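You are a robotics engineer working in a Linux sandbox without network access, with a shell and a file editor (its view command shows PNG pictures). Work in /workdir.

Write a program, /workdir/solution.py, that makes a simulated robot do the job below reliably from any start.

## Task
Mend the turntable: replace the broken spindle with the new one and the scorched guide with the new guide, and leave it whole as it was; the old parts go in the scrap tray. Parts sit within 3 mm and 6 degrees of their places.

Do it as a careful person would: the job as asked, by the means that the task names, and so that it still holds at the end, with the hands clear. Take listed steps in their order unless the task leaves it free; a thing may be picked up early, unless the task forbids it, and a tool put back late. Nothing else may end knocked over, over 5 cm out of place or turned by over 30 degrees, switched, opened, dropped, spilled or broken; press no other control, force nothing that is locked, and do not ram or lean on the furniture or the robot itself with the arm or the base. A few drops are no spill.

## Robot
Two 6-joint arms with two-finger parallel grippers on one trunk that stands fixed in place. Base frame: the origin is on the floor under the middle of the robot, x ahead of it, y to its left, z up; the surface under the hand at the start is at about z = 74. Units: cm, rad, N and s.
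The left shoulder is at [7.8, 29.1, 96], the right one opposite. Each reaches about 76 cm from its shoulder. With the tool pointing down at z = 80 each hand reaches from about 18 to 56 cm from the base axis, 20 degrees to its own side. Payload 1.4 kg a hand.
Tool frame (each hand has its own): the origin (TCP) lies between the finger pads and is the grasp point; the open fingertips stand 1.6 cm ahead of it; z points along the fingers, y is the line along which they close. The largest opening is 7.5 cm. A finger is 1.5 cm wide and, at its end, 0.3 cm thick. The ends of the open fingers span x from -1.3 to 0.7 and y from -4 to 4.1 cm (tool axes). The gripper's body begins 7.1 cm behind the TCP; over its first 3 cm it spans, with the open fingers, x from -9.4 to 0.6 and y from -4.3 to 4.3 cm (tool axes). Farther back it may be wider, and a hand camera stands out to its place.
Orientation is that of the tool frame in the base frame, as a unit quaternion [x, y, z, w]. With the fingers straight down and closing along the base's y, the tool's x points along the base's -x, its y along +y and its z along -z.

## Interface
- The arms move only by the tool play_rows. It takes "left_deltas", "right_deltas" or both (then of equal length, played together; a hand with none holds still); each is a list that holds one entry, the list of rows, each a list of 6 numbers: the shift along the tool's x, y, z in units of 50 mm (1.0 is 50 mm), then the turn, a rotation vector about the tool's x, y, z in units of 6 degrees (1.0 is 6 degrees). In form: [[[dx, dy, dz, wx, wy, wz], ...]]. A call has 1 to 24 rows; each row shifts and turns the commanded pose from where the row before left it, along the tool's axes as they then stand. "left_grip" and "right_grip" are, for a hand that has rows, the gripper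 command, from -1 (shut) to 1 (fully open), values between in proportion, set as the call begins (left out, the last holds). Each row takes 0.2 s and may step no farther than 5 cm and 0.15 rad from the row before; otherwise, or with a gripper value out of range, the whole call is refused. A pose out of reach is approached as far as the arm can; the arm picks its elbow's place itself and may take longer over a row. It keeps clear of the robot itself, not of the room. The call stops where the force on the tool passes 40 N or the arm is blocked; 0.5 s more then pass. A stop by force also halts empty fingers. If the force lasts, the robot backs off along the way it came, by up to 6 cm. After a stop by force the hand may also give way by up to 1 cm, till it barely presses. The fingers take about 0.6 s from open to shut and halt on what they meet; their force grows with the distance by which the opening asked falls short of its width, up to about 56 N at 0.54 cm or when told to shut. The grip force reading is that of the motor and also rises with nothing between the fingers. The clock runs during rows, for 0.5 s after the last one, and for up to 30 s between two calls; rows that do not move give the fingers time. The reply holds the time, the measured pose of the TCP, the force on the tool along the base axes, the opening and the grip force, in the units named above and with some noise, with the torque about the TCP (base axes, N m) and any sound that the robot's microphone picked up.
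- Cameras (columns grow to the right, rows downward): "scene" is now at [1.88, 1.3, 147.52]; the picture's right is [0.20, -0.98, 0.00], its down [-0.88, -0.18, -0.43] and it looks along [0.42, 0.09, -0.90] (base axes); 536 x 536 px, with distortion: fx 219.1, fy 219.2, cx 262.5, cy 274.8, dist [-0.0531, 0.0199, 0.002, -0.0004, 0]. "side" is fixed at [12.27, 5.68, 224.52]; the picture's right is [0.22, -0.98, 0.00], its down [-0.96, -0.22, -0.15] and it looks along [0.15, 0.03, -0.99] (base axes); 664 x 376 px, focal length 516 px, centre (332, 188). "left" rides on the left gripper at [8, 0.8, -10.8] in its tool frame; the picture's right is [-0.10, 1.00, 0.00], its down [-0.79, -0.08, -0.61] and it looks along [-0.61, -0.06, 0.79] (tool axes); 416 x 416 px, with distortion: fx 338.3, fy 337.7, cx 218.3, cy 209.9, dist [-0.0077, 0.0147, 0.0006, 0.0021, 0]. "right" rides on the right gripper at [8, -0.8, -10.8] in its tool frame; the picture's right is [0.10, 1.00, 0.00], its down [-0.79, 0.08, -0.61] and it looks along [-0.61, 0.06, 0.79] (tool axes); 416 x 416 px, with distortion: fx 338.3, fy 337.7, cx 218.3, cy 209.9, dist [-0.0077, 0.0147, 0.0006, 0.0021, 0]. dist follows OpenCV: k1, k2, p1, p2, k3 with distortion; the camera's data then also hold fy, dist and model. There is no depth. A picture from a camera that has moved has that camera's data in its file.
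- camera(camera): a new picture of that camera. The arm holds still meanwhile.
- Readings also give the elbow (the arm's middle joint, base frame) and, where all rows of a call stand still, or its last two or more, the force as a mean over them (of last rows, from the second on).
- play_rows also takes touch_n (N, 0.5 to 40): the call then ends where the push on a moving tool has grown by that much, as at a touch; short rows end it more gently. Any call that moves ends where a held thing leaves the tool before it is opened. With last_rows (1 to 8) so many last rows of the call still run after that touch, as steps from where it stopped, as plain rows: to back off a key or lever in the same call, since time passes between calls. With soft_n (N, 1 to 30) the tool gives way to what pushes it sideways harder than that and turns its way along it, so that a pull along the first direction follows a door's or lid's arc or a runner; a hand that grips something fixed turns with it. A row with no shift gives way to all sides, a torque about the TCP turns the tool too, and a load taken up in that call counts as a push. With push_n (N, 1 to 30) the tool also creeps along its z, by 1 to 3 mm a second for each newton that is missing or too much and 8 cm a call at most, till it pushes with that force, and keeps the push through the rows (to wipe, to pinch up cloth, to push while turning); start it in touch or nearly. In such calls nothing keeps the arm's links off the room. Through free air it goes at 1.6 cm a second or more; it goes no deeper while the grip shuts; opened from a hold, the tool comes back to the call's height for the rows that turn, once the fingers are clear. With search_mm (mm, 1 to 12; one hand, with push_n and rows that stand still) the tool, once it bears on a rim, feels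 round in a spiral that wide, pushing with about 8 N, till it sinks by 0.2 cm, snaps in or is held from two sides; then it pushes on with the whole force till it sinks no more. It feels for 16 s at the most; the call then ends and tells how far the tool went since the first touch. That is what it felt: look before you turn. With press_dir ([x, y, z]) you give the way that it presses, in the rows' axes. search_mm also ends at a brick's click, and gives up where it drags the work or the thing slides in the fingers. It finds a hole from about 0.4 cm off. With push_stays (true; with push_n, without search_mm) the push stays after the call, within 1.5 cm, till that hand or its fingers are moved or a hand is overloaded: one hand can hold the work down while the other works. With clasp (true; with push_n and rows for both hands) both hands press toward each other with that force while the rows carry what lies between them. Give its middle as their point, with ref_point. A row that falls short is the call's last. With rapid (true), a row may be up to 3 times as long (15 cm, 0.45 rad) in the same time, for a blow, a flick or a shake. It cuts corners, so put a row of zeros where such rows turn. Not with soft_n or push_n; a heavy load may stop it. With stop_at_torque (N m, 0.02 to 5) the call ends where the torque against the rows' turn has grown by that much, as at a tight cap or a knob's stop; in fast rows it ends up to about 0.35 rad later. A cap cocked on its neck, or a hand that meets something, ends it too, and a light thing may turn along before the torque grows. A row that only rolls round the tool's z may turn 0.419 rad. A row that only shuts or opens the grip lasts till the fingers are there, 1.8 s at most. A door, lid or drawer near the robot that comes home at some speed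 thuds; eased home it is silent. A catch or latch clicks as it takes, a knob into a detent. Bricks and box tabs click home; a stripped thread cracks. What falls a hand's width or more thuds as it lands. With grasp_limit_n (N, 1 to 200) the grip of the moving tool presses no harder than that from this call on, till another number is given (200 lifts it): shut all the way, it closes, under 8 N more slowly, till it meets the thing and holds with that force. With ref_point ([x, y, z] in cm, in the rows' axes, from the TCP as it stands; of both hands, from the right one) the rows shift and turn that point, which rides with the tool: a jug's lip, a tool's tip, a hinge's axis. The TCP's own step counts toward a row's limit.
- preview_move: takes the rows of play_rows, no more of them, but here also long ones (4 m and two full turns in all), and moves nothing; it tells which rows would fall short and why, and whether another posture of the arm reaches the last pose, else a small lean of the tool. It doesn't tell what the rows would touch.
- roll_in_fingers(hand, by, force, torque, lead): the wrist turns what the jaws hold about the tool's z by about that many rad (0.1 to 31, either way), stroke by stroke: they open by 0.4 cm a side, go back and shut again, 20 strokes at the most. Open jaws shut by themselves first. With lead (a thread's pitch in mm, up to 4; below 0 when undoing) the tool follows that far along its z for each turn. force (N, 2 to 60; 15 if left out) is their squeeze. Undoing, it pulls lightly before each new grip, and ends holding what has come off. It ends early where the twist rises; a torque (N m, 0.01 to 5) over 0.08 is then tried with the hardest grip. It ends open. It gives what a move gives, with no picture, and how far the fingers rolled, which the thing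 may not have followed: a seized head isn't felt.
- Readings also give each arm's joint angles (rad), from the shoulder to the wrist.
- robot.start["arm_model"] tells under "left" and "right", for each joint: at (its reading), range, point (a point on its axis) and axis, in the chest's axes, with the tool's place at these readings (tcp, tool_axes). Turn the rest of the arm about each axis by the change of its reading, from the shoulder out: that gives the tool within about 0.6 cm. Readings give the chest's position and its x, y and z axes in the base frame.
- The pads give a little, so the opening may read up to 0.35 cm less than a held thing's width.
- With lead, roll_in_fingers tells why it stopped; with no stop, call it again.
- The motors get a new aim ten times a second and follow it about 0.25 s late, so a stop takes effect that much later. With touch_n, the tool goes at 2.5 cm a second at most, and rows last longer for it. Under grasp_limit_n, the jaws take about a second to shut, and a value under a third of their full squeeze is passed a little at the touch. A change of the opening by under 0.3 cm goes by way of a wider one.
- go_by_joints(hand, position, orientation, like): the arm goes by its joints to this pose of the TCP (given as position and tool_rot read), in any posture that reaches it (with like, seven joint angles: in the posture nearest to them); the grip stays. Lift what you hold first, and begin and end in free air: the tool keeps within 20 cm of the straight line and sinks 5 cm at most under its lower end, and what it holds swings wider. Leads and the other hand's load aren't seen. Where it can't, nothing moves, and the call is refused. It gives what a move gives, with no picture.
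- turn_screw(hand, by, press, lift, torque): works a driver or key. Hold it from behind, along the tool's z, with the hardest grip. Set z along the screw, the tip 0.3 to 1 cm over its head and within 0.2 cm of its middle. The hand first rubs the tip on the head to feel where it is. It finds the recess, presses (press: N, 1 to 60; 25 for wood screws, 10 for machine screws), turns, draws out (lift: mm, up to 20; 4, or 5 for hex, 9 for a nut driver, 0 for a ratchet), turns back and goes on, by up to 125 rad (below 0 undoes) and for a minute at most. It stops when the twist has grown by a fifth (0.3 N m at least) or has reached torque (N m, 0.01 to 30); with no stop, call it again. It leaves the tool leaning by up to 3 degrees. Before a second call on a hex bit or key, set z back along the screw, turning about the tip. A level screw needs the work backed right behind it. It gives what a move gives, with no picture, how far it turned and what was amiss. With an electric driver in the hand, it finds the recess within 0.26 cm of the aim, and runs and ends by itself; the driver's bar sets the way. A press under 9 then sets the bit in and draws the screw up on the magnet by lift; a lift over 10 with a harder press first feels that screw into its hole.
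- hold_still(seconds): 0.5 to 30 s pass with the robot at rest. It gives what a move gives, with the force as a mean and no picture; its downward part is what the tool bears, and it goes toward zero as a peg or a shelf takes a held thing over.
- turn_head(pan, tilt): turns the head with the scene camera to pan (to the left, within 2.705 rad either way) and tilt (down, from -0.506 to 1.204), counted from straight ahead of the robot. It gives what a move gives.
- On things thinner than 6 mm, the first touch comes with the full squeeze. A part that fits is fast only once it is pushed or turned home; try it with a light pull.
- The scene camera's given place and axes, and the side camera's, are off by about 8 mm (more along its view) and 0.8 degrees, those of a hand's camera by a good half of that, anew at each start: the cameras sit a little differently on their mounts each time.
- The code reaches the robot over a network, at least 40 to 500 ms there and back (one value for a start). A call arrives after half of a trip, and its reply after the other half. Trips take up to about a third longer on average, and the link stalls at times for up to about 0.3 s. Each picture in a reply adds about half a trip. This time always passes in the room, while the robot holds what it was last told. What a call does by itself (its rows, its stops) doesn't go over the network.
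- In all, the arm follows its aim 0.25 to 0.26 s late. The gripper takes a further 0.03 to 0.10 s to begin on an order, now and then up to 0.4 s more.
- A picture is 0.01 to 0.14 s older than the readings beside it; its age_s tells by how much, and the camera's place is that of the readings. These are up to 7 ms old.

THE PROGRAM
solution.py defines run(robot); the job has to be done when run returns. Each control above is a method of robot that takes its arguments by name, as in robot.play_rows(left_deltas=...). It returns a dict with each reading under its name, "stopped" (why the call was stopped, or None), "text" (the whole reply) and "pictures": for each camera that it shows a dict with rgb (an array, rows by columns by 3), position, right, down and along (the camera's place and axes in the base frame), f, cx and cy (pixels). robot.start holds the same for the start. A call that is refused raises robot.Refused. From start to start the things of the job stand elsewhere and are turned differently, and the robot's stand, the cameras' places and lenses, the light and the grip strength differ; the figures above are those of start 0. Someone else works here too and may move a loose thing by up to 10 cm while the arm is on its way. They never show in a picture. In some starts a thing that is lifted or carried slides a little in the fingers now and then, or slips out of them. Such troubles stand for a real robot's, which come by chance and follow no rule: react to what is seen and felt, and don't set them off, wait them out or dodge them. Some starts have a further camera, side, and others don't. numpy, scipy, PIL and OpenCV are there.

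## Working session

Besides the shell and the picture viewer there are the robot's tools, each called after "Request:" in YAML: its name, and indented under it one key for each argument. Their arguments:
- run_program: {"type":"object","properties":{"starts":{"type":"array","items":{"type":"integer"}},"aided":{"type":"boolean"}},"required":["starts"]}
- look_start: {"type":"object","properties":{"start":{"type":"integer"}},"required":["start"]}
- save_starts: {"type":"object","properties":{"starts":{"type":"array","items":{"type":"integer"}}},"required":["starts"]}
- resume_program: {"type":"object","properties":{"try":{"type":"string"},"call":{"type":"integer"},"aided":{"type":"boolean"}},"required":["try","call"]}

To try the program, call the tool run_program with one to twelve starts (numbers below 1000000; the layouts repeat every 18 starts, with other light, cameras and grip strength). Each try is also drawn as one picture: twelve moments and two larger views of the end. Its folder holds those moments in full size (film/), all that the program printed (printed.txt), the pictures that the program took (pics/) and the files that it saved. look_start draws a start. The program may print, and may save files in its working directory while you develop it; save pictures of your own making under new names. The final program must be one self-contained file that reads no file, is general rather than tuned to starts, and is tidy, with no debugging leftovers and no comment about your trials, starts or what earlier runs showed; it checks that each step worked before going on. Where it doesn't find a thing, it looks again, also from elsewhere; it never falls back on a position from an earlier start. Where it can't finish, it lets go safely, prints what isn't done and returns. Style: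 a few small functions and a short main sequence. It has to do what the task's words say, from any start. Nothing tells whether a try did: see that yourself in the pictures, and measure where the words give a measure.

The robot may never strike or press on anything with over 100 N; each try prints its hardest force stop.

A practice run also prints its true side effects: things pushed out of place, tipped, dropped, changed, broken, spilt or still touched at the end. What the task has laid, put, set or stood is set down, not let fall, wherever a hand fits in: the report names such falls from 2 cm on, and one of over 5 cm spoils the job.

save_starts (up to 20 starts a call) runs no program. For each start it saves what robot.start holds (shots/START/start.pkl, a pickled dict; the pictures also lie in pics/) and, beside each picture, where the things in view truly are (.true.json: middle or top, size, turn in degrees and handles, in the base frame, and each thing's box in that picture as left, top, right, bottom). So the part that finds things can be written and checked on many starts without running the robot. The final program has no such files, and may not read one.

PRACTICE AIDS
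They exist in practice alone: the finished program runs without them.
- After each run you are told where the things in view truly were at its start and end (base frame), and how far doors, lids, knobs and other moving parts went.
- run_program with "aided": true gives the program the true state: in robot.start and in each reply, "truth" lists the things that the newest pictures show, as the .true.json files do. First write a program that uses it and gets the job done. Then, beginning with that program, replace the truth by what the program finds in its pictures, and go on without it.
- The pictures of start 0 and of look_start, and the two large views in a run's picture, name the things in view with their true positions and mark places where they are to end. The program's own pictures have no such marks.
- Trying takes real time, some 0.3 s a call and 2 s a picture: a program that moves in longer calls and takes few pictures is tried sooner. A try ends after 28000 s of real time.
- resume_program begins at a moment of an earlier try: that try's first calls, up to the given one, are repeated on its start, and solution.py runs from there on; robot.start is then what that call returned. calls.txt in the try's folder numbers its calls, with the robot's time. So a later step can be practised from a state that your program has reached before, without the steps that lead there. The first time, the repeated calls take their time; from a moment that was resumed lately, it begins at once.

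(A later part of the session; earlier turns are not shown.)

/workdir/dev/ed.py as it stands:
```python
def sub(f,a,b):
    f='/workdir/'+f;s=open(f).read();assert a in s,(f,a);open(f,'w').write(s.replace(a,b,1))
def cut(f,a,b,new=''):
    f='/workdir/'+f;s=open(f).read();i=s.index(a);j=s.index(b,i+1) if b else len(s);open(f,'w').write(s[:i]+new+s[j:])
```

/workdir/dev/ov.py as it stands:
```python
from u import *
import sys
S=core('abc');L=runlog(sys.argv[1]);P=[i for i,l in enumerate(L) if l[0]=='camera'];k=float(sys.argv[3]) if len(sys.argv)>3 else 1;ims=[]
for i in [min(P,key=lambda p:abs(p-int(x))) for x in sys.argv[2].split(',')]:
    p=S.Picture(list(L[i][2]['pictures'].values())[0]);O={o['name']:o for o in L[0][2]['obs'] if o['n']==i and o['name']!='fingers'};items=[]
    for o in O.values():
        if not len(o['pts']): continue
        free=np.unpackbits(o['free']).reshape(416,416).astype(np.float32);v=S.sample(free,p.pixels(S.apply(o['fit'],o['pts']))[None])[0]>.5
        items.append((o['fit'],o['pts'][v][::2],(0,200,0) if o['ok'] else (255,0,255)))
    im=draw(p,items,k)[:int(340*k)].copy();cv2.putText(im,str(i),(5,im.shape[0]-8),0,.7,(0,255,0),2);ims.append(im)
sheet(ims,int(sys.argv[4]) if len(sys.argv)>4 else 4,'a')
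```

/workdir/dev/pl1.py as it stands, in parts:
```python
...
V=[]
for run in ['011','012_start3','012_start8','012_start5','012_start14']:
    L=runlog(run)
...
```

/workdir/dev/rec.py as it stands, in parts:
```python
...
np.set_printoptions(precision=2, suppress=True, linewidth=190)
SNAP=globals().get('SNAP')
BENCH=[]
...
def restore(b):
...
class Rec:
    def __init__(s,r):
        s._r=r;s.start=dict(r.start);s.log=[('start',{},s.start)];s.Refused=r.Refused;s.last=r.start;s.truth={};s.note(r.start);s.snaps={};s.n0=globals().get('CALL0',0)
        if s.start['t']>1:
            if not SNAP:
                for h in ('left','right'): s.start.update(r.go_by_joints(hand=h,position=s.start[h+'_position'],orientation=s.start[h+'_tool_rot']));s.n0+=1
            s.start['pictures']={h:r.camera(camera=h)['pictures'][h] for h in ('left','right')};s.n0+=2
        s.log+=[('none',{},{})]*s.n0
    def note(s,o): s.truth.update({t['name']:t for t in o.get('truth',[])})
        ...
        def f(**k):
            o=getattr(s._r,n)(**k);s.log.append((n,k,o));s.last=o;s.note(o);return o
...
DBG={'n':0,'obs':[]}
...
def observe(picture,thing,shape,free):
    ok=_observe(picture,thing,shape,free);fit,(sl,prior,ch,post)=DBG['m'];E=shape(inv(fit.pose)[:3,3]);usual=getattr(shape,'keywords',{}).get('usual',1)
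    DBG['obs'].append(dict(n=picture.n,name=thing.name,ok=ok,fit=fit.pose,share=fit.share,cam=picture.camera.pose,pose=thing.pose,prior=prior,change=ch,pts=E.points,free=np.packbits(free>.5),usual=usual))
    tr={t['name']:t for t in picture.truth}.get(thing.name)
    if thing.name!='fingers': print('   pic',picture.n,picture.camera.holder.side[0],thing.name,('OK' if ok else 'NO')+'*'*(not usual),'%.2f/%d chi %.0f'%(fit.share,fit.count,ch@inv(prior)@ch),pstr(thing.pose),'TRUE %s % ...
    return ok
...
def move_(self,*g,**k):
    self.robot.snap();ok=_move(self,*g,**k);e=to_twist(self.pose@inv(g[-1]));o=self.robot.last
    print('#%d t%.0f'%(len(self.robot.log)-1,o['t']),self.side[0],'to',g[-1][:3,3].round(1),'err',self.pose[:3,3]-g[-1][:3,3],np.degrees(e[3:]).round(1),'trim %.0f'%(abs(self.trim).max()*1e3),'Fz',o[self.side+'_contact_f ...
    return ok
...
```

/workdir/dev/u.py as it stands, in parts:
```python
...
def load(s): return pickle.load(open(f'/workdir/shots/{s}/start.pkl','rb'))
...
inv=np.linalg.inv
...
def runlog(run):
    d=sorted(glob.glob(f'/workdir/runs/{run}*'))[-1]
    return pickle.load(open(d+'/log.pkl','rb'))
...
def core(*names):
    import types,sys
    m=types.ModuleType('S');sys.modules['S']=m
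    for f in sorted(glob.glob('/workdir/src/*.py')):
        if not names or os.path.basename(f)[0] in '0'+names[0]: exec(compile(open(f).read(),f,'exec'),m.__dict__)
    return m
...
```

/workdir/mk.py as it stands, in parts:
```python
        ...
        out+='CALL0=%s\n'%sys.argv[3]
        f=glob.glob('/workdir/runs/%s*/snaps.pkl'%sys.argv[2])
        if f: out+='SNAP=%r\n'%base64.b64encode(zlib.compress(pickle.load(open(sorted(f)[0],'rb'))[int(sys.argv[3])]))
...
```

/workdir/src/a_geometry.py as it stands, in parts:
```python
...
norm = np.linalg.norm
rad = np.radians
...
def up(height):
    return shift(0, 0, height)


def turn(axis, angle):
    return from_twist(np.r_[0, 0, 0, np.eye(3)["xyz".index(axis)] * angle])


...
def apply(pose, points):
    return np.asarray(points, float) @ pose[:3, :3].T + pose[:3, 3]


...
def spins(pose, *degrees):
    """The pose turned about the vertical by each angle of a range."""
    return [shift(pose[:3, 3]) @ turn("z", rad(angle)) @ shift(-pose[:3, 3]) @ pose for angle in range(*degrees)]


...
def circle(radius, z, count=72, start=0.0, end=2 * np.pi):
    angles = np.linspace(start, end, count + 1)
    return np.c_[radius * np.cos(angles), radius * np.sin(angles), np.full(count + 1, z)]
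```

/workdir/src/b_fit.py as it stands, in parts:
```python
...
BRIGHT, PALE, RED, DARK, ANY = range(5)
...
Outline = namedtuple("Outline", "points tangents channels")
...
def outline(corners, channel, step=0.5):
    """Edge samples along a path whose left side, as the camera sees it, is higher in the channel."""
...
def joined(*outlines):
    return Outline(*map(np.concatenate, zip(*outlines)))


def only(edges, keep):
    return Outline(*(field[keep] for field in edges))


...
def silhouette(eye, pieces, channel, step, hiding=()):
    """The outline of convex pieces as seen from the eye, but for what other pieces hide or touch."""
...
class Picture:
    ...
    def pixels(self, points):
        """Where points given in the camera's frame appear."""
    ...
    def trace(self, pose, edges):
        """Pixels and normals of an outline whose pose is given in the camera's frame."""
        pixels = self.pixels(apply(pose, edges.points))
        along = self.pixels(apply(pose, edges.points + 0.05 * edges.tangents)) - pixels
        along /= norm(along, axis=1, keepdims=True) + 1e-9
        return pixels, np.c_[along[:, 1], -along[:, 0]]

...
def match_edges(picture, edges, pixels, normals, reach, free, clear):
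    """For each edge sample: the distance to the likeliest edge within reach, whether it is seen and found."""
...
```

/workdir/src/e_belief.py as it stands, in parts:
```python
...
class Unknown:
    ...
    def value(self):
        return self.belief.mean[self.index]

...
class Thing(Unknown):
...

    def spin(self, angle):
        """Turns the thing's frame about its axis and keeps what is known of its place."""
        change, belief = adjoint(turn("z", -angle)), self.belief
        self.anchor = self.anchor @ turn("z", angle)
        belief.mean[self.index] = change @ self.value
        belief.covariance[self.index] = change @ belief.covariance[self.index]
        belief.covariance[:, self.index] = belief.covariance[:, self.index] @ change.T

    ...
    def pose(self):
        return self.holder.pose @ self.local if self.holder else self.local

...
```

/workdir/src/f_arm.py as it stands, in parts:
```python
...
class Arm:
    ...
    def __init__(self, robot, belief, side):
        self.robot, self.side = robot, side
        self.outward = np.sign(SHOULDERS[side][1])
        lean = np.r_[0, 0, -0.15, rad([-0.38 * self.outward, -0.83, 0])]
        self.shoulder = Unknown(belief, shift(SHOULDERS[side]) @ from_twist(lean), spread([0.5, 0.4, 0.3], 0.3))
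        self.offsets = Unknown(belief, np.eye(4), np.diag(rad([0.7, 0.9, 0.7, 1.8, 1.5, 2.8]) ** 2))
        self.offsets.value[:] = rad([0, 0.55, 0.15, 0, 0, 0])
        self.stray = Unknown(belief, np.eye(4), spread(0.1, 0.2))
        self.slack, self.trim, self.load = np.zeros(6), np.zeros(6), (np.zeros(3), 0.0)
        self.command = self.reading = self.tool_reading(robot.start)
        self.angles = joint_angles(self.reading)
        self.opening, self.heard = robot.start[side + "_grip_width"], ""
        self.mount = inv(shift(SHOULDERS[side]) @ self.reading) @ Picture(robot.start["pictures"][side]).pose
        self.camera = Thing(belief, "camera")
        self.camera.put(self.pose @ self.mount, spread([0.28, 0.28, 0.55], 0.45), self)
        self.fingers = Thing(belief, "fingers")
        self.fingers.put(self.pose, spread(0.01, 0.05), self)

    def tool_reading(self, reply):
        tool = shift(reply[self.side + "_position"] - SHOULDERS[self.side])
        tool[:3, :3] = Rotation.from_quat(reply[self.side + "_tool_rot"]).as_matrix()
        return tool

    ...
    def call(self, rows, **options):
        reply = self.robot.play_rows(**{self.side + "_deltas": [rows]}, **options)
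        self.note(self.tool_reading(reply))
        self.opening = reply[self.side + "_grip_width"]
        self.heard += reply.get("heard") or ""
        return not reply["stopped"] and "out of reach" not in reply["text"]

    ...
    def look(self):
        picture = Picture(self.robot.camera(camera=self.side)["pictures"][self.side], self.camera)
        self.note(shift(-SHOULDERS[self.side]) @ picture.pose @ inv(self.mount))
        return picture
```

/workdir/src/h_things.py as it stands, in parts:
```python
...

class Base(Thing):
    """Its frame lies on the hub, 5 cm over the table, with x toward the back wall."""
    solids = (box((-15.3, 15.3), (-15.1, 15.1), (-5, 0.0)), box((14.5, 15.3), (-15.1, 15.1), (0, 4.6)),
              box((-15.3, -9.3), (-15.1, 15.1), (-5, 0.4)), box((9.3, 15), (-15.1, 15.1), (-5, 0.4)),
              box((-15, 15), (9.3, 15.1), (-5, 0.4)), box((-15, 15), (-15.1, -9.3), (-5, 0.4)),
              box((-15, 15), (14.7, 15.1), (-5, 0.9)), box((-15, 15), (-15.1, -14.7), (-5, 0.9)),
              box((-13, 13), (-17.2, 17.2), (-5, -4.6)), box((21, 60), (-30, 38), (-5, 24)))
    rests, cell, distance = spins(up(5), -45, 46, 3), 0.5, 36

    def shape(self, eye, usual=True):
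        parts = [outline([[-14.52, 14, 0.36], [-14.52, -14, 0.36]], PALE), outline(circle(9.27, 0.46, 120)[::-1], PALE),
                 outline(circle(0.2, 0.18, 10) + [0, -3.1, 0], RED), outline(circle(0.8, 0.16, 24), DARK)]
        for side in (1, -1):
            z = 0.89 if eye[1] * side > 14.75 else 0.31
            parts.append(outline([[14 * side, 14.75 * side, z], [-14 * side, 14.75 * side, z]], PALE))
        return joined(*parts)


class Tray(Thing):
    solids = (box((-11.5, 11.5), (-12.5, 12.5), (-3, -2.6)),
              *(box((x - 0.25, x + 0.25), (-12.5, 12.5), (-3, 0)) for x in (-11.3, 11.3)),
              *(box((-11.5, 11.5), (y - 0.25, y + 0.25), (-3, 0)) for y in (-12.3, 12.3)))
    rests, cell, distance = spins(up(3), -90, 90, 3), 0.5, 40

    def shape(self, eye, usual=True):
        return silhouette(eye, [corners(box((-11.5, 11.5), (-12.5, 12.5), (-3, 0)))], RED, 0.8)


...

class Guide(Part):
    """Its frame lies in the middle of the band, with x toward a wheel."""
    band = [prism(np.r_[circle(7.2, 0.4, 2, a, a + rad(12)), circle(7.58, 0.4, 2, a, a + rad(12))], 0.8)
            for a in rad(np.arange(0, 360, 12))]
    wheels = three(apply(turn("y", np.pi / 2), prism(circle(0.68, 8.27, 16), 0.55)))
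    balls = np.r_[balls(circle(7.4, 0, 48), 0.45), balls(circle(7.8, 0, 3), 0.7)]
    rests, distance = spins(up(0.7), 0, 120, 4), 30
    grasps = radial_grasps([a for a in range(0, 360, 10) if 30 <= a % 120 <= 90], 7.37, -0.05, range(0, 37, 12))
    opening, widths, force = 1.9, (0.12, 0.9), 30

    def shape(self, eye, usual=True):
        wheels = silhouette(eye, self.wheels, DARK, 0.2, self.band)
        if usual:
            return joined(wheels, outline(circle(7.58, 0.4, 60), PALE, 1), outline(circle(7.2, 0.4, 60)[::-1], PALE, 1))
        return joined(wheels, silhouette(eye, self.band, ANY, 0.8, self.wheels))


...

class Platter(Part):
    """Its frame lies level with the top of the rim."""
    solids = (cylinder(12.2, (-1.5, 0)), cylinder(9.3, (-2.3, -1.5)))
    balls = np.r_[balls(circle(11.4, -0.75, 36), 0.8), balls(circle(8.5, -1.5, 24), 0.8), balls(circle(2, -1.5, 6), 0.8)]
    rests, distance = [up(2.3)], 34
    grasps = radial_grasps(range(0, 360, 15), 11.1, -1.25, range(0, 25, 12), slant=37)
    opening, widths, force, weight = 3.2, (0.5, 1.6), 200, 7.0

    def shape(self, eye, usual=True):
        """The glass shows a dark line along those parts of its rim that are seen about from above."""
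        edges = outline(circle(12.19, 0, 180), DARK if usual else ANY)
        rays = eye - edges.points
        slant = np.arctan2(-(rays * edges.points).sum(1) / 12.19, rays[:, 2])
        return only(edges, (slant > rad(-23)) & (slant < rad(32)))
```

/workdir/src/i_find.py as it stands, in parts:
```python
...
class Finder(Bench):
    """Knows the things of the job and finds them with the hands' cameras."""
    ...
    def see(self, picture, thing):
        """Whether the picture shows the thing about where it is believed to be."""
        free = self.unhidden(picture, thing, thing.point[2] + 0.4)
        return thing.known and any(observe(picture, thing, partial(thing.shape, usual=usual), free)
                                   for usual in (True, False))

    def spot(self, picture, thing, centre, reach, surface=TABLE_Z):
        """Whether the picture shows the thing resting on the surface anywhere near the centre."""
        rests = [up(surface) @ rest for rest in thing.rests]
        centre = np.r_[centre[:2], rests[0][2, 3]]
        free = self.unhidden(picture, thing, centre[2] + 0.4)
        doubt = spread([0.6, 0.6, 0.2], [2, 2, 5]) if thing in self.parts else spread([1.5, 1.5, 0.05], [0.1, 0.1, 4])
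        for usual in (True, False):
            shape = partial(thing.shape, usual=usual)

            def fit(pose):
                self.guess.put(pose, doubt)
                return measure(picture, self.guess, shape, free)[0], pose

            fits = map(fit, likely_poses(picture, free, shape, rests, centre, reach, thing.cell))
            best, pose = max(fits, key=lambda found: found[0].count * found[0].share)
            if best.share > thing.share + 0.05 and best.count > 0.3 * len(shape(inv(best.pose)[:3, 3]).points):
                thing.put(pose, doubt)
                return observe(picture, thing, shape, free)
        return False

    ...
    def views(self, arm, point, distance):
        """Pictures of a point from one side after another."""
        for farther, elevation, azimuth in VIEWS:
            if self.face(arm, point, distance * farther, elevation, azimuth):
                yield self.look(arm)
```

Request:
run_program:
  starts: [18,5,10]
  aided: true

```text
start 18: the program ran to its end; ended at 81 s after 39 calls; force stops 0; side effects: none; picture: runs/023_start18/film.png
truly, at the start (base frame, cm): new guide middle [32.1, 41.1, 74.7], turned -68.0 degrees; glass platter middle [38.0, 8.0, 81.1], turned -90.0 degrees; new spindle middle [25.0, -9.6, 75.4], turned 23.0 degrees; scrap top [44.5, -24.0, 74.4], turned -90.0 degrees; drilled block middle [26.5, -17.0, 74.8], turned -90.0 degrees; first new guide wheel middle [35.2, 33.7, 74.7], turned to 0.0 degrees (shut 0.0, open 360.0); scrap tray middle [44.5, -24.0, 75.5], turned -90.0 degrees
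truly, at the end (base frame, cm): new guide middle [32.1, 41.1, 74.7], turned -68.0 degrees; glass platter middle [38.0, 8.0, 81.1], turned -90.0 degrees; new spindle middle [25.0, -9.6, 75.4], turned 23.0 degrees; scrap top [44.5, -24.0, 74.4], turned -90.0 degrees; scrap tray middle [44.5, -24.0, 75.5], turned -90.0 degrees; drilled block middle [26.5, -17.0, 74.8], turned -90.0 degrees
truly, parts that move: first new guide wheel turns from 0 (shut) to 360 (open) degrees: 0 at the start, 0 to 0 on the way, 0 at the end; second new guide wheel turns from 0 (shut) to 360 (open) degrees: -0 at the start, -0 to -0 on the way, -0 at the end; third new guide wheel turns from 0 (shut) to 360 (open) degrees: -0 at the start, -0 to -0 on the way, -0 at the end
  
   pic 18 l new guide OK 0.99/123 chi 5 [32.35 41.11 74.4 ] yaw 52.0 tilt 1.0 TRUE [32.1, 41.1, 74.7] -68.0 0
#19 t38 l to [30.9 52.2 97.2] err [-0.21 -0.03  0.08] [0.2 0.1 0.1] trim 4 Fz 0.2 w 7.49   
#21 t40 l to [23.4 58.5 97.2] err [-0.07 -0.08  0.04] [0.1 0.  0. ] trim 4 Fz -1.6 w 7.49   
#23 t43 l to [ 34.7  54.8 100.3] err [ 0.06 -0.01 -0.03] [ 0.3 -0.3 -0.3] trim 4 Fz -0.6 w 7.49   
#25 t46 l to [32. 42. 97.] err [-0.15 -0.09  0.01] [-0.5 -0.2 -0.1] trim 6 Fz 1.1 w 7.49   
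#26 t50 r to [32.6  2.8 95.4] err [-0.49 -0.29 -0.25] [-0.1  0.1  0.4] trim 28 Fz -2.2 w 7.49   
   pic 27 r base OK 0.94/72 chi 2 [37.75  7.7  79.08] yaw 0.1 tilt 0.1 
   pic 27 r glass platter NO 0.31/25 chi 9 [37.84  8.05 82.04] yaw 3.9 tilt 0.2 TRUE [38.0, 8.0, 81.1] -90.0 0
   pic 27 r glass platter NO* 0.36/30 chi 6 [37.84  8.05 82.04] yaw 3.9 tilt 0.2 TRUE [38.0, 8.0, 81.1] -90.0 0
#28 t55 r to [39.1 -4.9 98.4] err [0.26 0.23 0.14] [-0.4 -0.2 -0.1] trim 8 Fz -3.2 w 7.49   
   pic 29 r base OK 1.00/64 chi 3 [37.77  7.72 79.08] yaw -0.0 tilt 0.0 
   pic 29 r glass platter NO 0.57/56 chi 7 [37.86  8.07 82.04] yaw 3.9 tilt 0.2 TRUE [38.0, 8.0, 81.1] -90.0 0
   pic 29 r glass platter OK* 0.90/87 chi 7 [37.83  8.02 81.99] yaw 3.9 tilt 0.2 TRUE [38.0, 8.0, 81.1] -90.0 0
#31 t62 r to [ 28.6   7.2 100.3] err [ 0.05 -0.12 -0.17] [-0.1  0.1 -0.2] trim 8 Fz -2.3 w 7.49   
   pic 32 r base OK 0.91/71 chi 6 [37.7   7.71 79.09] yaw 0.4 tilt 0.1 
   pic 32 r glass platter NO 0.10/8 chi 1 [37.8   8.03 81.98] yaw 3.9 tilt 0.2 TRUE [38.0, 8.0, 81.1] -90.0 0
   pic 32 r glass platter NO* 0.36/30 chi 4 [37.8   8.03 81.98] yaw 3.9 tilt 0.2 TRUE [38.0, 8.0, 81.1] -90.0 0
#33 t67 r to [ 32.  -22.9  98. ] err [0.04 0.22 0.1 ] [-0.   0.7 -0.1] trim 4 Fz 0.2 w 7.49   
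#35 t71 r to [ 33.3 -29.9  97. ] err [-0.18 -0.03  0.1 ] [-0.2  0.3  0.1] trim 3 Fz 0.6 w 7.49   
   pic 36 r scrap tray OK 0.95/73 chi 1 [ 44.06 -24.29  76.99] yaw 0.4 tilt 0.0 TRUE [44.5, -24.0, 75.5] -90.0 0
#37 t74 r to [ 23.4 -22.7  91.7] err [-0.01 -0.16  0.09] [0.2 0.4 0.1] trim 4 Fz -0.3 w 7.49   
   pic 38 r drilled block OK 1.00/72 chi 0 [ 26.11 -17.43  75.6 ] yaw 0.0 tilt 0.0 TRUE [26.5, -17.0, 74.8] -90.0 0
   pic 38 r new spindle OK 0.99/87 chi 0 [ 24.3  -10.09  76.82] yaw 24.0 tilt 0.4 TRUE [25.0, -9.6, 75.4] 23.0 0
   pic 38 r new spindle OK 0.99/87 chi 0 [ 24.3  -10.12  76.86] yaw 24.1 tilt 0.7 TRUE [25.0, -9.6, 75.4] 23.0 0
#39 t81 r to [ 32. -42.  97.] err [-0.1   0.22 -0.2 ] [0.1 0.3 0.3] trim 2 Fz -1.5 w 7.49

start 5: the program ran to its end; ended at 92 s after 40 calls; force stops 0; side effects: none; picture: runs/023_start5/film.png
truly, at the start (base frame, cm): new guide middle [36.1, 29.0, 74.7], turned -84.0 degrees; glass platter middle [33.0, -2.0, 81.1], turned -90.0 degrees; new spindle middle [21.3, -32.5, 75.4], turned 146.0 degrees; scrap top [39.5, -34.0, 74.4], turned -90.0 degrees; drilled block middle [21.5, -27.0, 74.8], turned -90.0 degrees; scrap tray middle [39.5, -34.0, 75.5], turned -90.0 degrees; first new guide wheel middle [36.9, 21.1, 74.7], turned to 0.0 degrees (shut 0.0, open 360.0); leaflet middle [66.4, 1.4, 87.3], turned -84.0 degrees
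truly, at the end (base frame, cm): new guide middle [36.1, 29.0, 74.7], turned -84.0 degrees; glass platter middle [33.0, -2.0, 81.1], turned -90.0 degrees; new spindle middle [21.3, -32.5, 75.4], turned 146.0 degrees; scrap top [39.5, -34.0, 74.4], turned -90.0 degrees; scrap tray middle [39.5, -34.0, 75.5], turned -90.0 degrees; drilled block middle [21.5, -27.0, 74.8], turned -90.0 degrees
truly, parts that move: first new guide wheel turns from 0 (shut) to 360 (open) degrees: 0 at the start, 0 to 0 on the way, 0 at the end; third new guide wheel turns from 0 (shut) to 360 (open) degrees: -0 at the start, -0 to -0 on the way, -0 at the end; second new guide wheel turns from 0 (shut) to 360 (open) degrees: -0 at the start, -0 to -0 on the way, -0 at the end
2.11] yaw 0.3 tilt 0.0 TRUE [33.0, -2.0, 81.1] -90.0 0
#17 t38 l to [ 32.9   7.  100.1] err [-0.09  0.13 -0.09] [0.1 0.2 0.1] trim 2 Fz -1.0 w 7.49   
   pic 18 l base OK 0.78/64 chi 5 [32.03 -2.17 79.04] yaw 1.3 tilt 0.0 
   pic 18 l glass platter OK 0.98/99 chi 19 [32.05 -2.15 82.07] yaw 0.3 tilt 0.2 TRUE [33.0, -2.0, 81.1] -90.0 0
#20 t44 l to [26.8 29.  93.7] err [ 0.15  0.11 -0.09] [ 0.4 -0.  -0.4] trim 2 Fz -1.2 w 7.49   
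   pic 21 l new guide OK 0.99/160 chi 3 [34.66 28.71 74.46] yaw 36.8 tilt 1.4 TRUE [36.1, 29.0, 74.7] -84.0 0
#22 t49 l to [25.6 41.2 97. ] err [-0.1   0.   -0.04] [-0.3  0.3  0. ] trim 1 Fz 0.1 w 7.49   
#24 t55 l to [12.7 51.6 97. ] err [0.02 0.01 0.06] [-0.2  0.2  0.3] trim 2 Fz 0.0 w 7.49   
#26 t58 l to [33.5 51.  97. ] err [-0.04  0.01 -0.04] [-0.  -0.  -0.4] trim 1 Fz 0.8 w 7.49   
#28 t61 l to [32. 42. 97.] err [-0.13  0.12 -0.  ] [-0.3  0.1  0.4] trim 2 Fz 0.7 w 7.49   
#29 t65 r to [29.3 -5.5 96.3] err [-0.17  0.08 -0.  ] [0.2 0.5 0.2] trim 1 Fz -1.1 w 7.49   
   pic 30 r base OK 1.00/70 chi 5 [32.02 -2.3  79.05] yaw 0.7 tilt 0.0 
   pic 30 r glass platter OK 0.93/69 chi 1 [32.13 -2.25 82.09] yaw 0.3 tilt 0.2 TRUE [33.0, -2.0, 81.1] -90.0 0
#31 t69 r to [ 32.3 -11.4 100.2] err [-0.02  0.07  0.04] [0. 0. 0.] trim 1 Fz 0.0 w 7.49   
   pic 32 r base OK 1.00/64 chi 2 [32.04 -2.43 79.05] yaw 0.7 tilt 0.0 
   pic 32 r glass platter OK 0.90/95 chi 16 [32.1  -2.26 82.08] yaw 0.3 tilt 0.2 TRUE [33.0, -2.0, 81.1] -90.0 0
#34 t77 r to [27.   1.9 95.5] err [ 0.27 -0.31 -0.11] [-0.5  0.1 -0.1] trim 3 Fz -1.2 w 7.49   
   pic 35 r base OK 0.99/75 chi 3 [32.11 -2.35 79.06] yaw 0.7 tilt 0.0 
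   pic 35 r glass platter OK 0.84/62 chi 7 [32.14 -2.19 82.05] yaw 0.3 tilt 0.2 TRUE [33.0, -2.0, 81.1] -90.0 0
#36 t82 r to [ 26.7 -31.   98. ] err [0.02 0.2  0.14] [-0.3 -0.1  0.3] trim 4 Fz -1.4 w 7.49   
   pic 37 r scrap tray OK 0.77/79 chi 12 [ 39.25 -34.06  76.98] yaw 0.7 tilt 0.0 TRUE [39.5, -34.0, 75.5] -90.0 0
#38 t87 r to [ 21.  -24.3  96.2] err [-0.02 -0.03 -0.04] [-0.   0.3 -0.3] trim 4 Fz 1.3 w 7.49   
   pic 39 r drilled block OK 0.99/71 chi 0 [ 20.87 -27.27  75.6 ] yaw 0.0 tilt 0.0 TRUE [21.5, -27.0, 74.8] -90.0 0
   pic 39 r new spindle OK 0.77/80 chi 0 [ 20.99 -33.08  76.77] yaw 26.7 tilt 0.3 TRUE [21.3, -32.5, 75.4] 146.0 0
   pic 39 r new spindle OK 0.86/89 chi 0 [ 20.99 -33.08  76.76] yaw 146.8 tilt 0.4 TRUE [21.3, -32.5, 75.4] 146.0 0
#40 t92 r to [ 32. -42.  97.] err [ 0.06  0.06 -0.03] [ 0.1 -0.2  0.3] trim 3 Fz 0.0 w 7.49

start 10: the program ran to its end; ended at 71 s after 34 calls; force stops 0; side effects: none; picture: runs/023_start10/film.png
truly, at the start (base frame, cm): new guide middle [46.1, 42.0, 74.7], turned -66.0 degrees; glass platter middle [48.0, 13.0, 81.1], turned -90.0 degrees; new spindle middle [31.5, -14.1, 75.2], turned -95.0 degrees; scrap top [54.5, -19.0, 74.4], turned -90.0 degrees; drilled block middle [36.2, -15.4, 74.8], turned -92.0 degrees; first new guide wheel middle [49.4, 34.7, 74.7], turned to 0.0 degrees (shut 0.0, open 360.0); scrap tray middle [54.5, -19.0, 75.5], turned -90.0 degrees
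truly, at the end (base frame, cm): new guide middle [46.1, 42.0, 74.7], turned -66.0 degrees; glass platter middle [48.0, 13.0, 81.1], turned -90.0 degrees; new spindle middle [31.5, -14.1, 75.2], turned -95.0 degrees; scrap top [54.5, -19.0, 74.4], turned -90.0 degrees; drilled block middle [36.2, -15.4, 74.8], turned -92.0 degrees; scrap tray middle [54.5, -19.0, 75.5], turned -90.0 degrees
truly, parts that move: first new guide wheel turns from 0 (shut) to 360 (open) degrees: 0 at the start, 0 to 0 on the way, 0 at the end; third new guide wheel turns from 0 (shut) to 360 (open) degrees: -0 at the start, -0 to -0 on the way, -0 at the end; second new guide wheel turns from 0 (shut) to 360 (open) degrees: -0 at the start, -0 to -0 on the way, -0 at the end
r OK 0.73/51 chi 7 [47.61 13.06 82.04] yaw -0.2 tilt 0.2 TRUE [48.0, 13.0, 81.1] -90.0 0
#14 t28 l to [37.5 40.8 97.5] err [ 0.06 -0.04 -0.24] [0.2 0.2 0.2] trim 2 Fz -1.4 w 7.51   
   pic 15 l new guide OK 0.99/161 chi 5 [45.23 42.28 74.41] yaw 54.6 tilt 1.1 TRUE [46.1, 42.0, 74.7] -66.0 0
#16 t32 l to [ 33.7  52.7 100.2] err [-0.14  0.04 -0.1 ] [-0.   0.1  0.1] trim 3 Fz 1.3 w 7.51   
#18 t34 l to [ 27.   57.8 100.2] err [0.03 0.07 0.01] [-0.   0.2 -0. ] trim 2 Fz 0.7 w 7.51   
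#20 t37 l to [40.3 58.1 96.6] err [-0.06 -0.11 -0.08] [-0.  0. -0.] trim 3 Fz 0.2 w 7.51   
#22 t40 l to [32. 42. 97.] err [ 0.14 -0.04  0.04] [-0.2  0.1 -0.2] trim 1 Fz -0.2 w 7.51   
#23 t46 r to [37.7  4.3 97.9] err [-0.37  0.19  0.11] [0.2 0.3 0.2] trim 2 Fz -1.3 w 7.51   
   pic 24 r base OK 0.87/111 chi 2 [47.53 13.25 79.06] yaw 0.4 tilt 0.0 
   pic 24 r glass platter NO 0.57/36 chi 1 [47.56 13.08 82.06] yaw -0.2 tilt 0.1 TRUE [48.0, 13.0, 81.1] -90.0 0
   pic 24 r glass platter NO* 0.57/36 chi 1 [47.56 13.08 82.06] yaw -0.2 tilt 0.1 TRUE [48.0, 13.0, 81.1] -90.0 0
#25 t50 r to [47.   0.1 98. ] err [-0.11  0.14  0.04] [-0.1 -0.1  0.1] trim 2 Fz 1.0 w 7.51   
   pic 26 r base OK 0.80/67 chi 8 [47.35 13.12 79.06] yaw -0.1 tilt 0.0 
   pic 26 r glass platter OK 0.72/61 chi 20 [47.24 12.87 82.06] yaw -0.2 tilt 0.3 TRUE [48.0, 13.0, 81.1] -90.0 0
#28 t59 r to [31.9 11.  95.9] err [ 0.11 -0.3   0.  ] [-0.4  0.5 -0.1] trim 2 Fz 0.3 w 7.51   
   pic 29 r base OK 0.99/105 chi 15 [47.24 12.92 79.07] yaw 0.2 tilt 0.1 
   pic 29 r glass platter NO 0.08/4 chi 1 [47.24 12.87 82.05] yaw -0.2 tilt 0.3 TRUE [48.0, 13.0, 81.1] -90.0 0
   pic 29 r glass platter NO* 0.38/20 chi 2 [47.24 12.87 82.05] yaw -0.2 tilt 0.3 TRUE [48.0, 13.0, 81.1] -90.0 0
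#30 t64 r to [ 34.8 -20.1 102. ] err [-0.31  0.04  0.14] [-0.1 -0.1  0. ] trim 3 Fz -2.7 w 7.51   
   pic 31 r scrap tray OK 0.81/95 chi 3 [ 54.22 -19.24  76.99] yaw 0.3 tilt 0.0 TRUE [54.5, -19.0, 75.5] -90.0 0
#32 t66 r to [ 30.3 -16.7  96.4] err [ 0.12 -0.05 -0.09] [ 0.2 -0.2 -0.1] trim 4 Fz -1.6 w 7.51   
   pic 33 r drilled block OK 1.00/72 chi 0 [ 35.31 -15.51  75.6 ] yaw 0.0 tilt 0.0 TRUE [36.2, -15.4, 74.8] -92.0 0
   pic 33 r new spindle OK 0.90/93 chi 1 [ 29.56 -14.28  75.99] yaw 13.3 tilt 57.6 TRUE [31.5, -14.1, 75.2] -95.0 57
   pic 33 r new spindle OK 1.00/102 chi 0 [ 29.58 -14.28  76.04] yaw -106.7 tilt 57.7 TRUE [31.5, -14.1, 75.2] -95.0 57
#34 t71 r to [ 32. -42.  97.] err [-0.01 -0.38  0.03] [-0.3  0.   0.3] trim 7 Fz -1.1 w 7.51
```

```bash
cd /workdir/dev; python - <<'E'
from ed import *
sub('dev/rec.py',"SNAP=globals()","import builtins\n_out=open('dbg.txt','w')\ndef dprint(*a): builtins.print(*a,file=_out,flush=True)\ndef print(*a): builtins.print(*a);dprint('>>',*a)\nSNAP=globals()")
s=open('/workdir/dev/rec.py').read().replace(" print('   "," dprint('   ").replace(" print('#"," dprint('#");open('/workdir/dev/rec.py','w').write(s)
E
grep pic ../runs/023_start18/printed.txt | head -12 | cut -c1-100; python ov.py 023_start18 7,9,11,13,16,27,29,32
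```

```text
   pic 9 l base OK 0.69/129 chi 11 [38.    8.1  79.01] yaw 3.9 tilt 0.0 
   pic 11 l base OK 0.91/84 chi 13 [38.4   6.95 79.01] yaw -0.5 tilt 0.0 
   pic 11 l glass platter OK 1.00/105 chi 5 [38.47  7.68 82.12] yaw 3.9 tilt 0.0 TRUE [38.0, 8.0, 81
   pic 13 l base OK 1.00/67 chi 7 [38.28  7.09 79.05] yaw -0.8 tilt 0.0 
   pic 13 l glass platter OK 0.61/47 chi 11 [37.93  7.4  82.06] yaw 3.9 tilt 0.1 TRUE [38.0, 8.0, 81
   pic 15 l base OK 0.83/50 chi 6 [37.73  7.19 79.05] yaw -1.3 tilt 0.0 
   pic 15 l glass platter OK 1.00/80 chi 19 [37.86  8.02 82.02] yaw 3.9 tilt 0.2 TRUE [38.0, 8.0, 81
   pic 18 l new guide OK 0.99/123 chi 5 [32.35 41.11 74.4 ] yaw 52.0 tilt 1.0 TRUE [32.1, 41.1, 74.7
   pic 27 r base OK 0.94/72 chi 2 [37.75  7.7  79.08] yaw 0.1 tilt 0.1 
   pic 27 r glass platter NO 0.31/25 chi 9 [37.84  8.05 82.04] yaw 3.9 tilt 0.2 TRUE [38.0, 8.0, 81.
   pic 27 r glass platter NO* 0.36/30 chi 6 [37.84  8.05 82.04] yaw 3.9 tilt 0.2 TRUE [38.0, 8.0, 81
   pic 29 r base OK 1.00/64 chi 3 [37.77  7.72 79.08] yaw -0.0 tilt 0.0 
```

View /workdir/v/a.png

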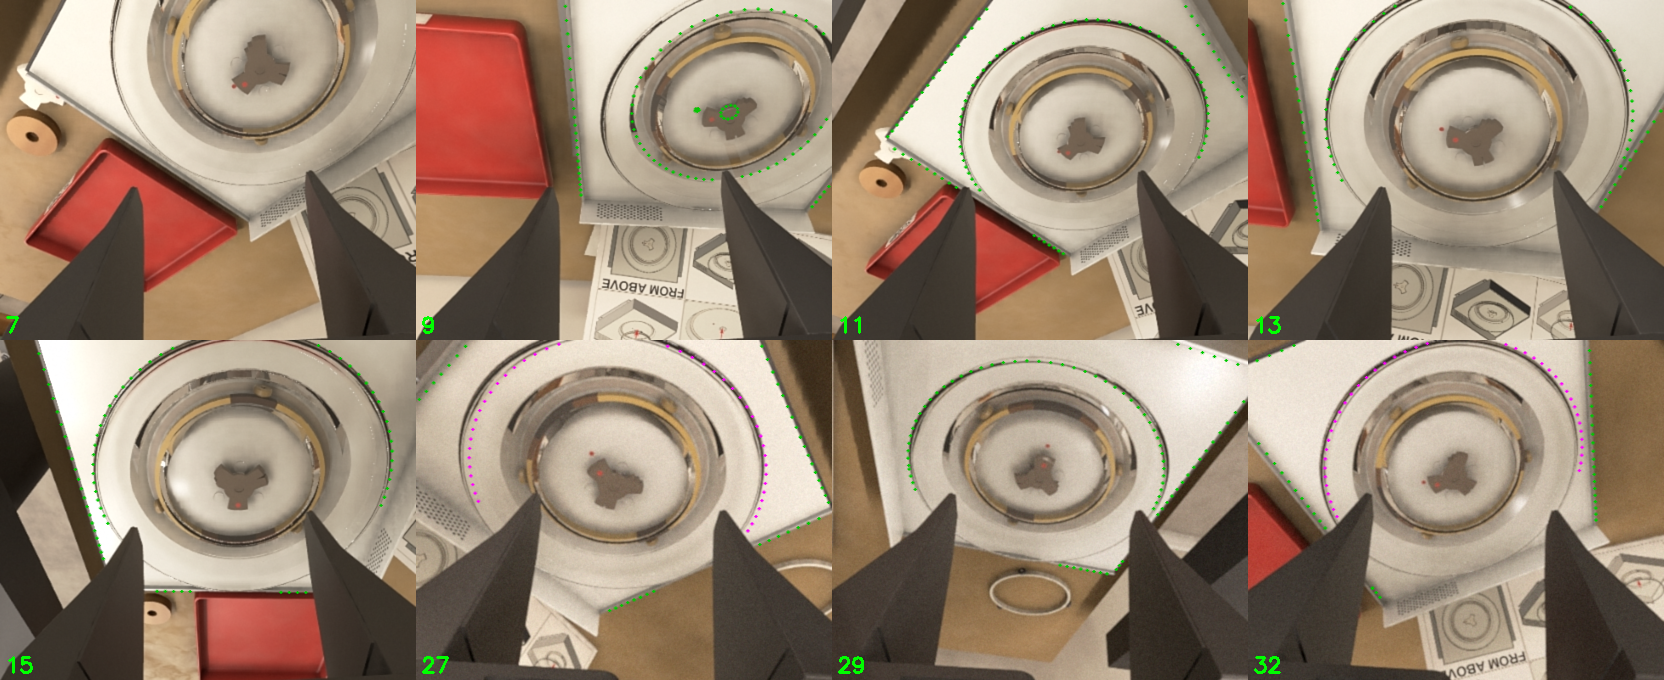

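```bash
cd /workdir/dev; python - <<'E'
from ed import *
cut('src/h_things.py','    rests, cell, distance = spins(up(5)','class Tray','''    rests, cell, covered = spins(up(5), -45, 46, 3), 0.4, True

    def shape(self, eye):
        parts = [outline([[-14.52, 14, 0.36], [-14.52, -14, 0.36]], PALE)]
        for side in (1, -1):
            z = 0.89 if eye[1] * side > 14.75 else 0.31
            parts.append(outline([[14 * side, 14.75 * side, z], [-14 * side, 14.75 * side, z]], PALE))
        edges = joined(*parts)
        if self.covered:
            through = edges.points + (eye - edges.points) * 2.8 / eye[2]
            return joined(only(edges, norm(through[:, :2], axis=1) > 12.7), glass_rim(eye, PLATTER_SEAT[2, 3]))
        return joined(edges, outline(circle(9.27, 0.46, 120)[::-1], PALE), outline(circle(0.8, 0.16, 24), DARK),
                      outline(circle(0.2, 0.18, 10) + [0, -3.1, 0], RED))


''')
cut('src/h_things.py','''    def shape(self, eye, usual=True):
        """The glass''',None,'''    def shape(self, eye):
        return glass_rim(eye, 0)
''')
sub('src/h_things.py','class Base(','''def glass_rim(eye, z):
    """The platter shows a dark line along those parts of its rim that are seen about from above."""
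    edges = outline(circle(12.19, z, 180), DARK)
    rays = eye - edges.points
    slant = np.arctan2(-(rays * edges.points)[:, :2].sum(1) / 12.19, rays[:, 2])
    return only(edges, (slant > rad(-23)) & (slant < rad(32)))


class Base(''')
sub('src/h_things.py','Grasp = ','PLATTER_SEAT, GUIDE_SEAT, SPINDLE_SEAT = up(3.25), up(0.2), up(1.38) @ turn("z", -np.pi / 2)\nGrasp = ')
sub('src/h_things.py','''    def shape(self, eye, usual=True):
        return self.dotted(eye, silhouette(eye, self.pieces, PALE if usual else ANY, 0.2))

    def dotted(self, eye, edges):
''','''    def shapes(self):
        return self.shape, partial(self.shape, channel=ANY)

    def shape(self, eye, channel=PALE):
        edges = silhouette(eye, self.pieces, channel, 0.2)
''')
cut('src/h_things.py','''    def shape(self, eye, usual=True):
        edges = silhouette(eye, self.pieces, DARK''','class Guide','''    def shape(self, eye, channel=DARK):
        """The ends of the two lobes without the dot are chipped, and so left out."""
        edges = super().shape(eye, channel)
        return only(edges, (norm(edges.points[:, :2], axis=1) < 2.1) | (edges.points[:, 0] > 0.5))


''')
cut('src/h_things.py','''    def shape(self, eye, usual=True):
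        wheels =''','class Platter','''    def shapes(self):
        return self.shape, self.plain_shape

    def shape(self, eye):
        return joined(outline(circle(7.52, 0.4, 60), PALE, 1), outline(circle(7.14, 0.4, 60)[::-1], PALE, 1),
                      silhouette(eye, self.wheels, DARK, 0.2, self.band))

    def plain_shape(self, eye):
        return joined(silhouette(eye, self.band, ANY, 0.8, self.wheels), silhouette(eye, self.wheels, ANY, 0.2, self.band))


class ScorchedGuide(Guide):
    def shape(self, eye):
        edges = self.plain_shape(eye)
        return Outline(edges.points, -edges.tangents, np.full(len(edges.points), PALE))


''')
s=open('/workdir/src/h_things.py').read().replace(', usual=True','').replace('circle(7.2,','circle(7.14,').replace('circle(7.58,','circle(7.52,').replace('7.37,','7.33,');open('/workdir/src/h_things.py','w').write(s)
sub('src/e_belief.py','    def spin(','''    def shapes(self):
        """Functions that give the outline for a place of the eye, to be tried in turn."""
        return (self.shape,)

    def spin(''')
sub('src/i_find.py','''any(observe(picture, thing, partial(thing.shape, usual=usual), free)
                                   for usual in (True, False))''','any(observe(picture, thing, shape, free) for shape in thing.shapes())')
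sub('src/i_find.py','''        for usual in (True, False):
            shape = partial(thing.shape, usual=usual)

''','''        for shape in thing.shapes():
''')
sub('dev/rec.py',"usual=getattr(shape,'keywords',{}).get('usual',1)","usual=shape==getattr(thing,'shape',shape)")
E
cat > rp.py <<'E'
from u import *
import os
os.chdir('/workdir/v');S=core();exec(open('/workdir/dev/rec.py').read(),S.__dict__);S.dprint=print
class Stub:
    def __init__(s,L): s.L=L;s.start=L[0][2];s.log=L[:1]
    def camera(s,camera): return s.last
    def snap(s): pass
def replay(run,cls=None):
    L=runlog(run);r=Stub(L);r.obs=L[0][2].get('obs');b=(cls or S.Finder)(r)
    def it():
        for i,(n,k,o) in enumerate(L):
            r.last=o;r.log=L[:i+1]
            if n=='play_rows':
                a=b.left if 'left_deltas' in k else b.right;a.note(a.tool_reading(o));a.opening=o[a.side+'_grip_width']
            if n=='camera' and k['camera'] in ('left','right'):
                a=getattr(b,k['camera']);yield i,a,b.look(a)
    return b,it()
def at(run,i):
    """bench as it was at the last snapshot before picture i, and that picture"""
    import base64,zlib
    L=runlog(run);r=Stub(L);b=S.Finder(r);sn=pickle.load(open(sorted(glob.glob(f'/workdir/runs/{run}*'))[-1]+'/snaps.pkl','rb'));j=max(k for k in sn if k<i)
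    S.SNAP=base64.b64encode(zlib.compress(sn[j]));S.restore(b)
    for n,k,o in L[j+1:i]:
        if n=='play_rows': a=b.left if 'left_deltas' in k else b.right;a.note(a.tool_reading(o));a.opening=o[a.side+'_grip_width']
    r.last=L[i][2];r.log=L[:i+1];a=getattr(b,L[i][1]['camera']);return b,a,b.look(a)
E
cat > t.py <<'E'
from rp import *
import time
V=pickle.load(open('/workdir/dev/views.pkl','rb'));S.dprint=lambda *a:0
for run,hub in [('012_start3',(43,3)),('012_start8',(38,-7)),('012_start5',(33,-2))]:
    b,it=replay(run);m,c=b.belief.mean.copy(),b.belief.covariance.copy();out=[]
    for n,(i,a,p) in enumerate(it):
        if n%3==0:
            ok=b.spot(p,b.base,[42,3],20);eye=p.camera.pose[:3,3]-[*hub,79]
            e=np.linalg.norm(inv([v for v in V if v['run']==run and v['shot']['position']==a.robot.last['pictures'][a.side]['position']][0]['pose'])@inv(p.camera.pose)@b.base.pose[:,3]-[0,0,0,1])
            out.append('d%.0f e%.0f '%(S.norm(eye),np.degrees(np.arcsin(eye[2]/S.norm(eye))))+('%.2f/%d err %.1f'%(S.DBG['m'][0].share,S.DBG['m'][0].count,e) if ok else 'NO'))
        b.belief.mean[:]=m;b.belief.covariance=c.copy();b.base.known=False
    print(' | '.join(out))
E
time python t.py
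```

```text
Traceback (most recent call last):
  File "/workdir/dev/t.py", line 9, in <module>
    e=np.linalg.norm(inv([v for v in V if v['run']==run and v['shot']['position']==a.robot.last['pictures'][a.side]['position']][0]['pose'])@inv(p.camera.pose)@b.base.pose[:,3]-[0,0,0,1])
                                                            ^^^^^^^^^^^^^^^^^^^^^^^^^^^^^^^^^^^^^^^^^^^^^^^^^^^^^^^^^^^^^^^^^^^
ValueError: The truth value of an array with more than one element is ambiguous. Use a.any() or a.all()

real	0m1.074s
user	0m0.999s
sys	0m0.274s
```

```bash
cd /workdir/dev; sed -i "s/v\['shot'\]\['position'\]==a.robot.last\['pictures'\]\[a.side\]\['position'\]/np.allclose(v['shot']['position'],a.robot.last['pictures'][a.side]['position'])/" t.py; time python t.py
```

```text
d40 e48 0.97/175 err 0.3 | d32 e36 0.94/100 err 0.2 | d35 e39 0.98/98 err 0.4 | d31 e53 0.98/115 err 0.3 | d31 e48 NO | d40 e50 0.97/187 err 0.4 | d38 e45 0.97/154 err 0.4 | d36 e44 0.98/159 err 0.3 | d34 e38 0.97/116 err 0.3 | d37 e54 0.92/210 err 0.6 | d41 e49 0.99/169 err 0.4 | d46 e46 0.96/175 err 0.5 | d35 e58 0.88/135 err 0.6 | d36 e33 0.98/120 err 0.3 | d35 e41 0.99/105 err 0.4 | d44 e70 0.96/248 err 0.6 | d34 e68 0.86/160 err 0.3 | d37 e30 1.00/122 err 0.5 | d31 e65 0.91/160 err 0.7 | d48 e39 0.93/158 err 0.6 | d35 e74 0.94/164 err 0.3 | d36 e41 0.94/133 err 0.6
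d37 e53 0.90/106 err 0.3 | d33 e52 1.00/119 err 0.2 | d50 e34 0.99/165 err 0.0 | d42 e47 1.00/157 err 0.1 | d34 e31 1.00/95 err 0.2 | d37 e37 1.00/88 err 0.1 | d28 e53 NO | d30 e58 0.83/77 err 0.2 | d33 e41 0.99/104 err 0.1 | d41 e29 1.00/133 err 0.2 | d30 e40 NO | d44 e69 0.95/230 err 0.6 | d35 e47 0.99/139 err 0.5 | d36 e52 0.95/141 err 0.4 | d40 e52 0.88/162 err 0.6 | d41 e59 0.99/208 err 0.5 | d37 e52 0.98/141 err 0.9 | d36 e39 1.00/120 err 0.7 | d37 e48 0.88/100 err 0.6 | d31 e43 0.95/89 err 0.4 | d33 e72 0.89/111 err 0.6 | d34 e51 0.99/137 err 0.4
d31 e79 0.83/135 err 0.5 | d46 e68 1.00/254 err 0.3 | d31 e44 0.98/118 err 0.4 | d29 e77 0.87/143 err 0.3 | d35 e69 0.94/120 err 0.4 | d33 e60 0.97/141 err 0.3 | d30 e73 0.92/94 err 0.4 | d36 e69 0.98/214 err 0.4 | d32 e40 0.97/105 err 0.4 | d33 e48 0.99/134 err 0.1 | d48 e33 0.98/156 err 0.7 | d42 e40 0.95/123 err 0.2 | d51 e60 0.96/233 err 0.2 | d36 e65 0.89/131 err 0.4 | d37 e43 0.95/125 err 0.2 | d37 e74 0.94/216 err 0.1 | d35 e43 1.00/72 err 0.6 | d32 e60 0.99/137 err 0.3 | d31 e81 0.73/157 err 0.3 | d32 e64 0.99/136 err 0.1 | d36 e52 1.00/174 err 0.1 | d38 e45 0.95/145 err 0.1
real	0m29.058s
user	0m28.979s
sys	0m1.163s
```

```bash
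cd /workdir/dev; cat > t.py <<'E'
from rp import *
import sys
S.dprint=lambda *a:0
R=[]
for run,hub in [('012_start3',(43,3)),('012_start8',(38,-7)),('012_start5',(33,-2)),('012_start14',(43,3))]:
    b,it=replay(run);chi=[];sh=[];lin=[]
    for n,(i,a,p) in enumerate(it):
        ok=b.see(p,b.base) if b.base.known else b.spot(p,b.base,[42,3],20)
        f,(sl,pr,ch,po)=S.DBG['m'];chi.append(ch@inv(pr)@ch);sh.append(f.share)
        if ok:
            P=inv(p.camera.pose)@b.base.pose;lin.append(S.norm((P-f.pose)[:3,3]));eye=inv(P)[:3,3]
            E=b.base.shape(eye);px,nr=p.trace(P,E);d,seen,found=S.match_edges(p,E,px,nr,3,p.free,.04)
            kind=np.where(E.channels==S.DARK,0,np.where(E.points[:,0]<-14.5,1,np.where(E.points[:,2]>.5,2,3)))
            out=np.where(kind[:,None]==0,E.points*[1,1,0]/12.19,np.cross(E.tangents,[0,0,1]))
            J=[((p.pixels(S.apply(P,E.points+.01*v))-px)*nr).sum(1)*100 for v in (out,np.array([0,0,1]))]
            R.append(np.c_[kind,d,J[0],J[1],np.ones(len(d))][found])
    print(run,b.base.point,'chi',np.percentile(chi,[50,90,100]),'share',np.percentile(sh,[0,10,50]),'lin',np.max(lin),b.left.camera.value[:3],b.right.camera.value[:3])
R=np.concatenate(R)
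for k in range(4):
    m=(R[:,0]==k)&(abs(R[:,1])<1.5);print(k,m.sum(),np.linalg.lstsq(R[m,2:],R[m,1],rcond=None)[0],np.linalg.lstsq(R[m,2:4],R[m,1],rcond=None)[0],R[m,1].std())
E
time python t.py
```

```text
012_start3 [42.22  2.89 79.02] chi [ 2.25  5.99 12.99] share [0.63 0.81 0.95] lin 0.04767202609283428 [ 0.27 -0.18  0.52] [ 0.32 -0.01 -0.38]
012_start8 [37.38 -7.38 79.02] chi [ 2.08  6.55 10.78] share [0.66 0.77 0.96] lin 0.08742565573823924 [-0.46  0.2   0.57] [-0.27 -0.05 -0.79]
012_start5 [32.61 -2.23 79.02] chi [ 1.5   4.67 11.02] share [0.59 0.79 0.95] lin 0.09269597424093491 [-0.02 -0.05  0.87] [ 0.09  0.07 -1.01]
012_start14 [43.1   3.43 79.02] chi [ 2.17  6.92 11.94] share [0.79 0.82 0.93] lin 0.08076802114558111 [ 0.42  0.34 -0.51] [-0.11  0.02 -0.26]
0 14874 [0.01 0.05 0.33] [-0.01  0.04] 0.488499900482165
1 7581 [ 0.02 -0.01  0.13] [ 0.01 -0.02] 0.2389722247604593
2 4033 [ 0.02  0.02 -0.07] [0.02 0.02] 0.46675737114563653
3 7840 [-0.02 -0.12 -0.8 ] [ 0.03 -0.04] 0.444996960824775
real	0m26.413s
user	0m26.032s
sys	0m1.161s
```

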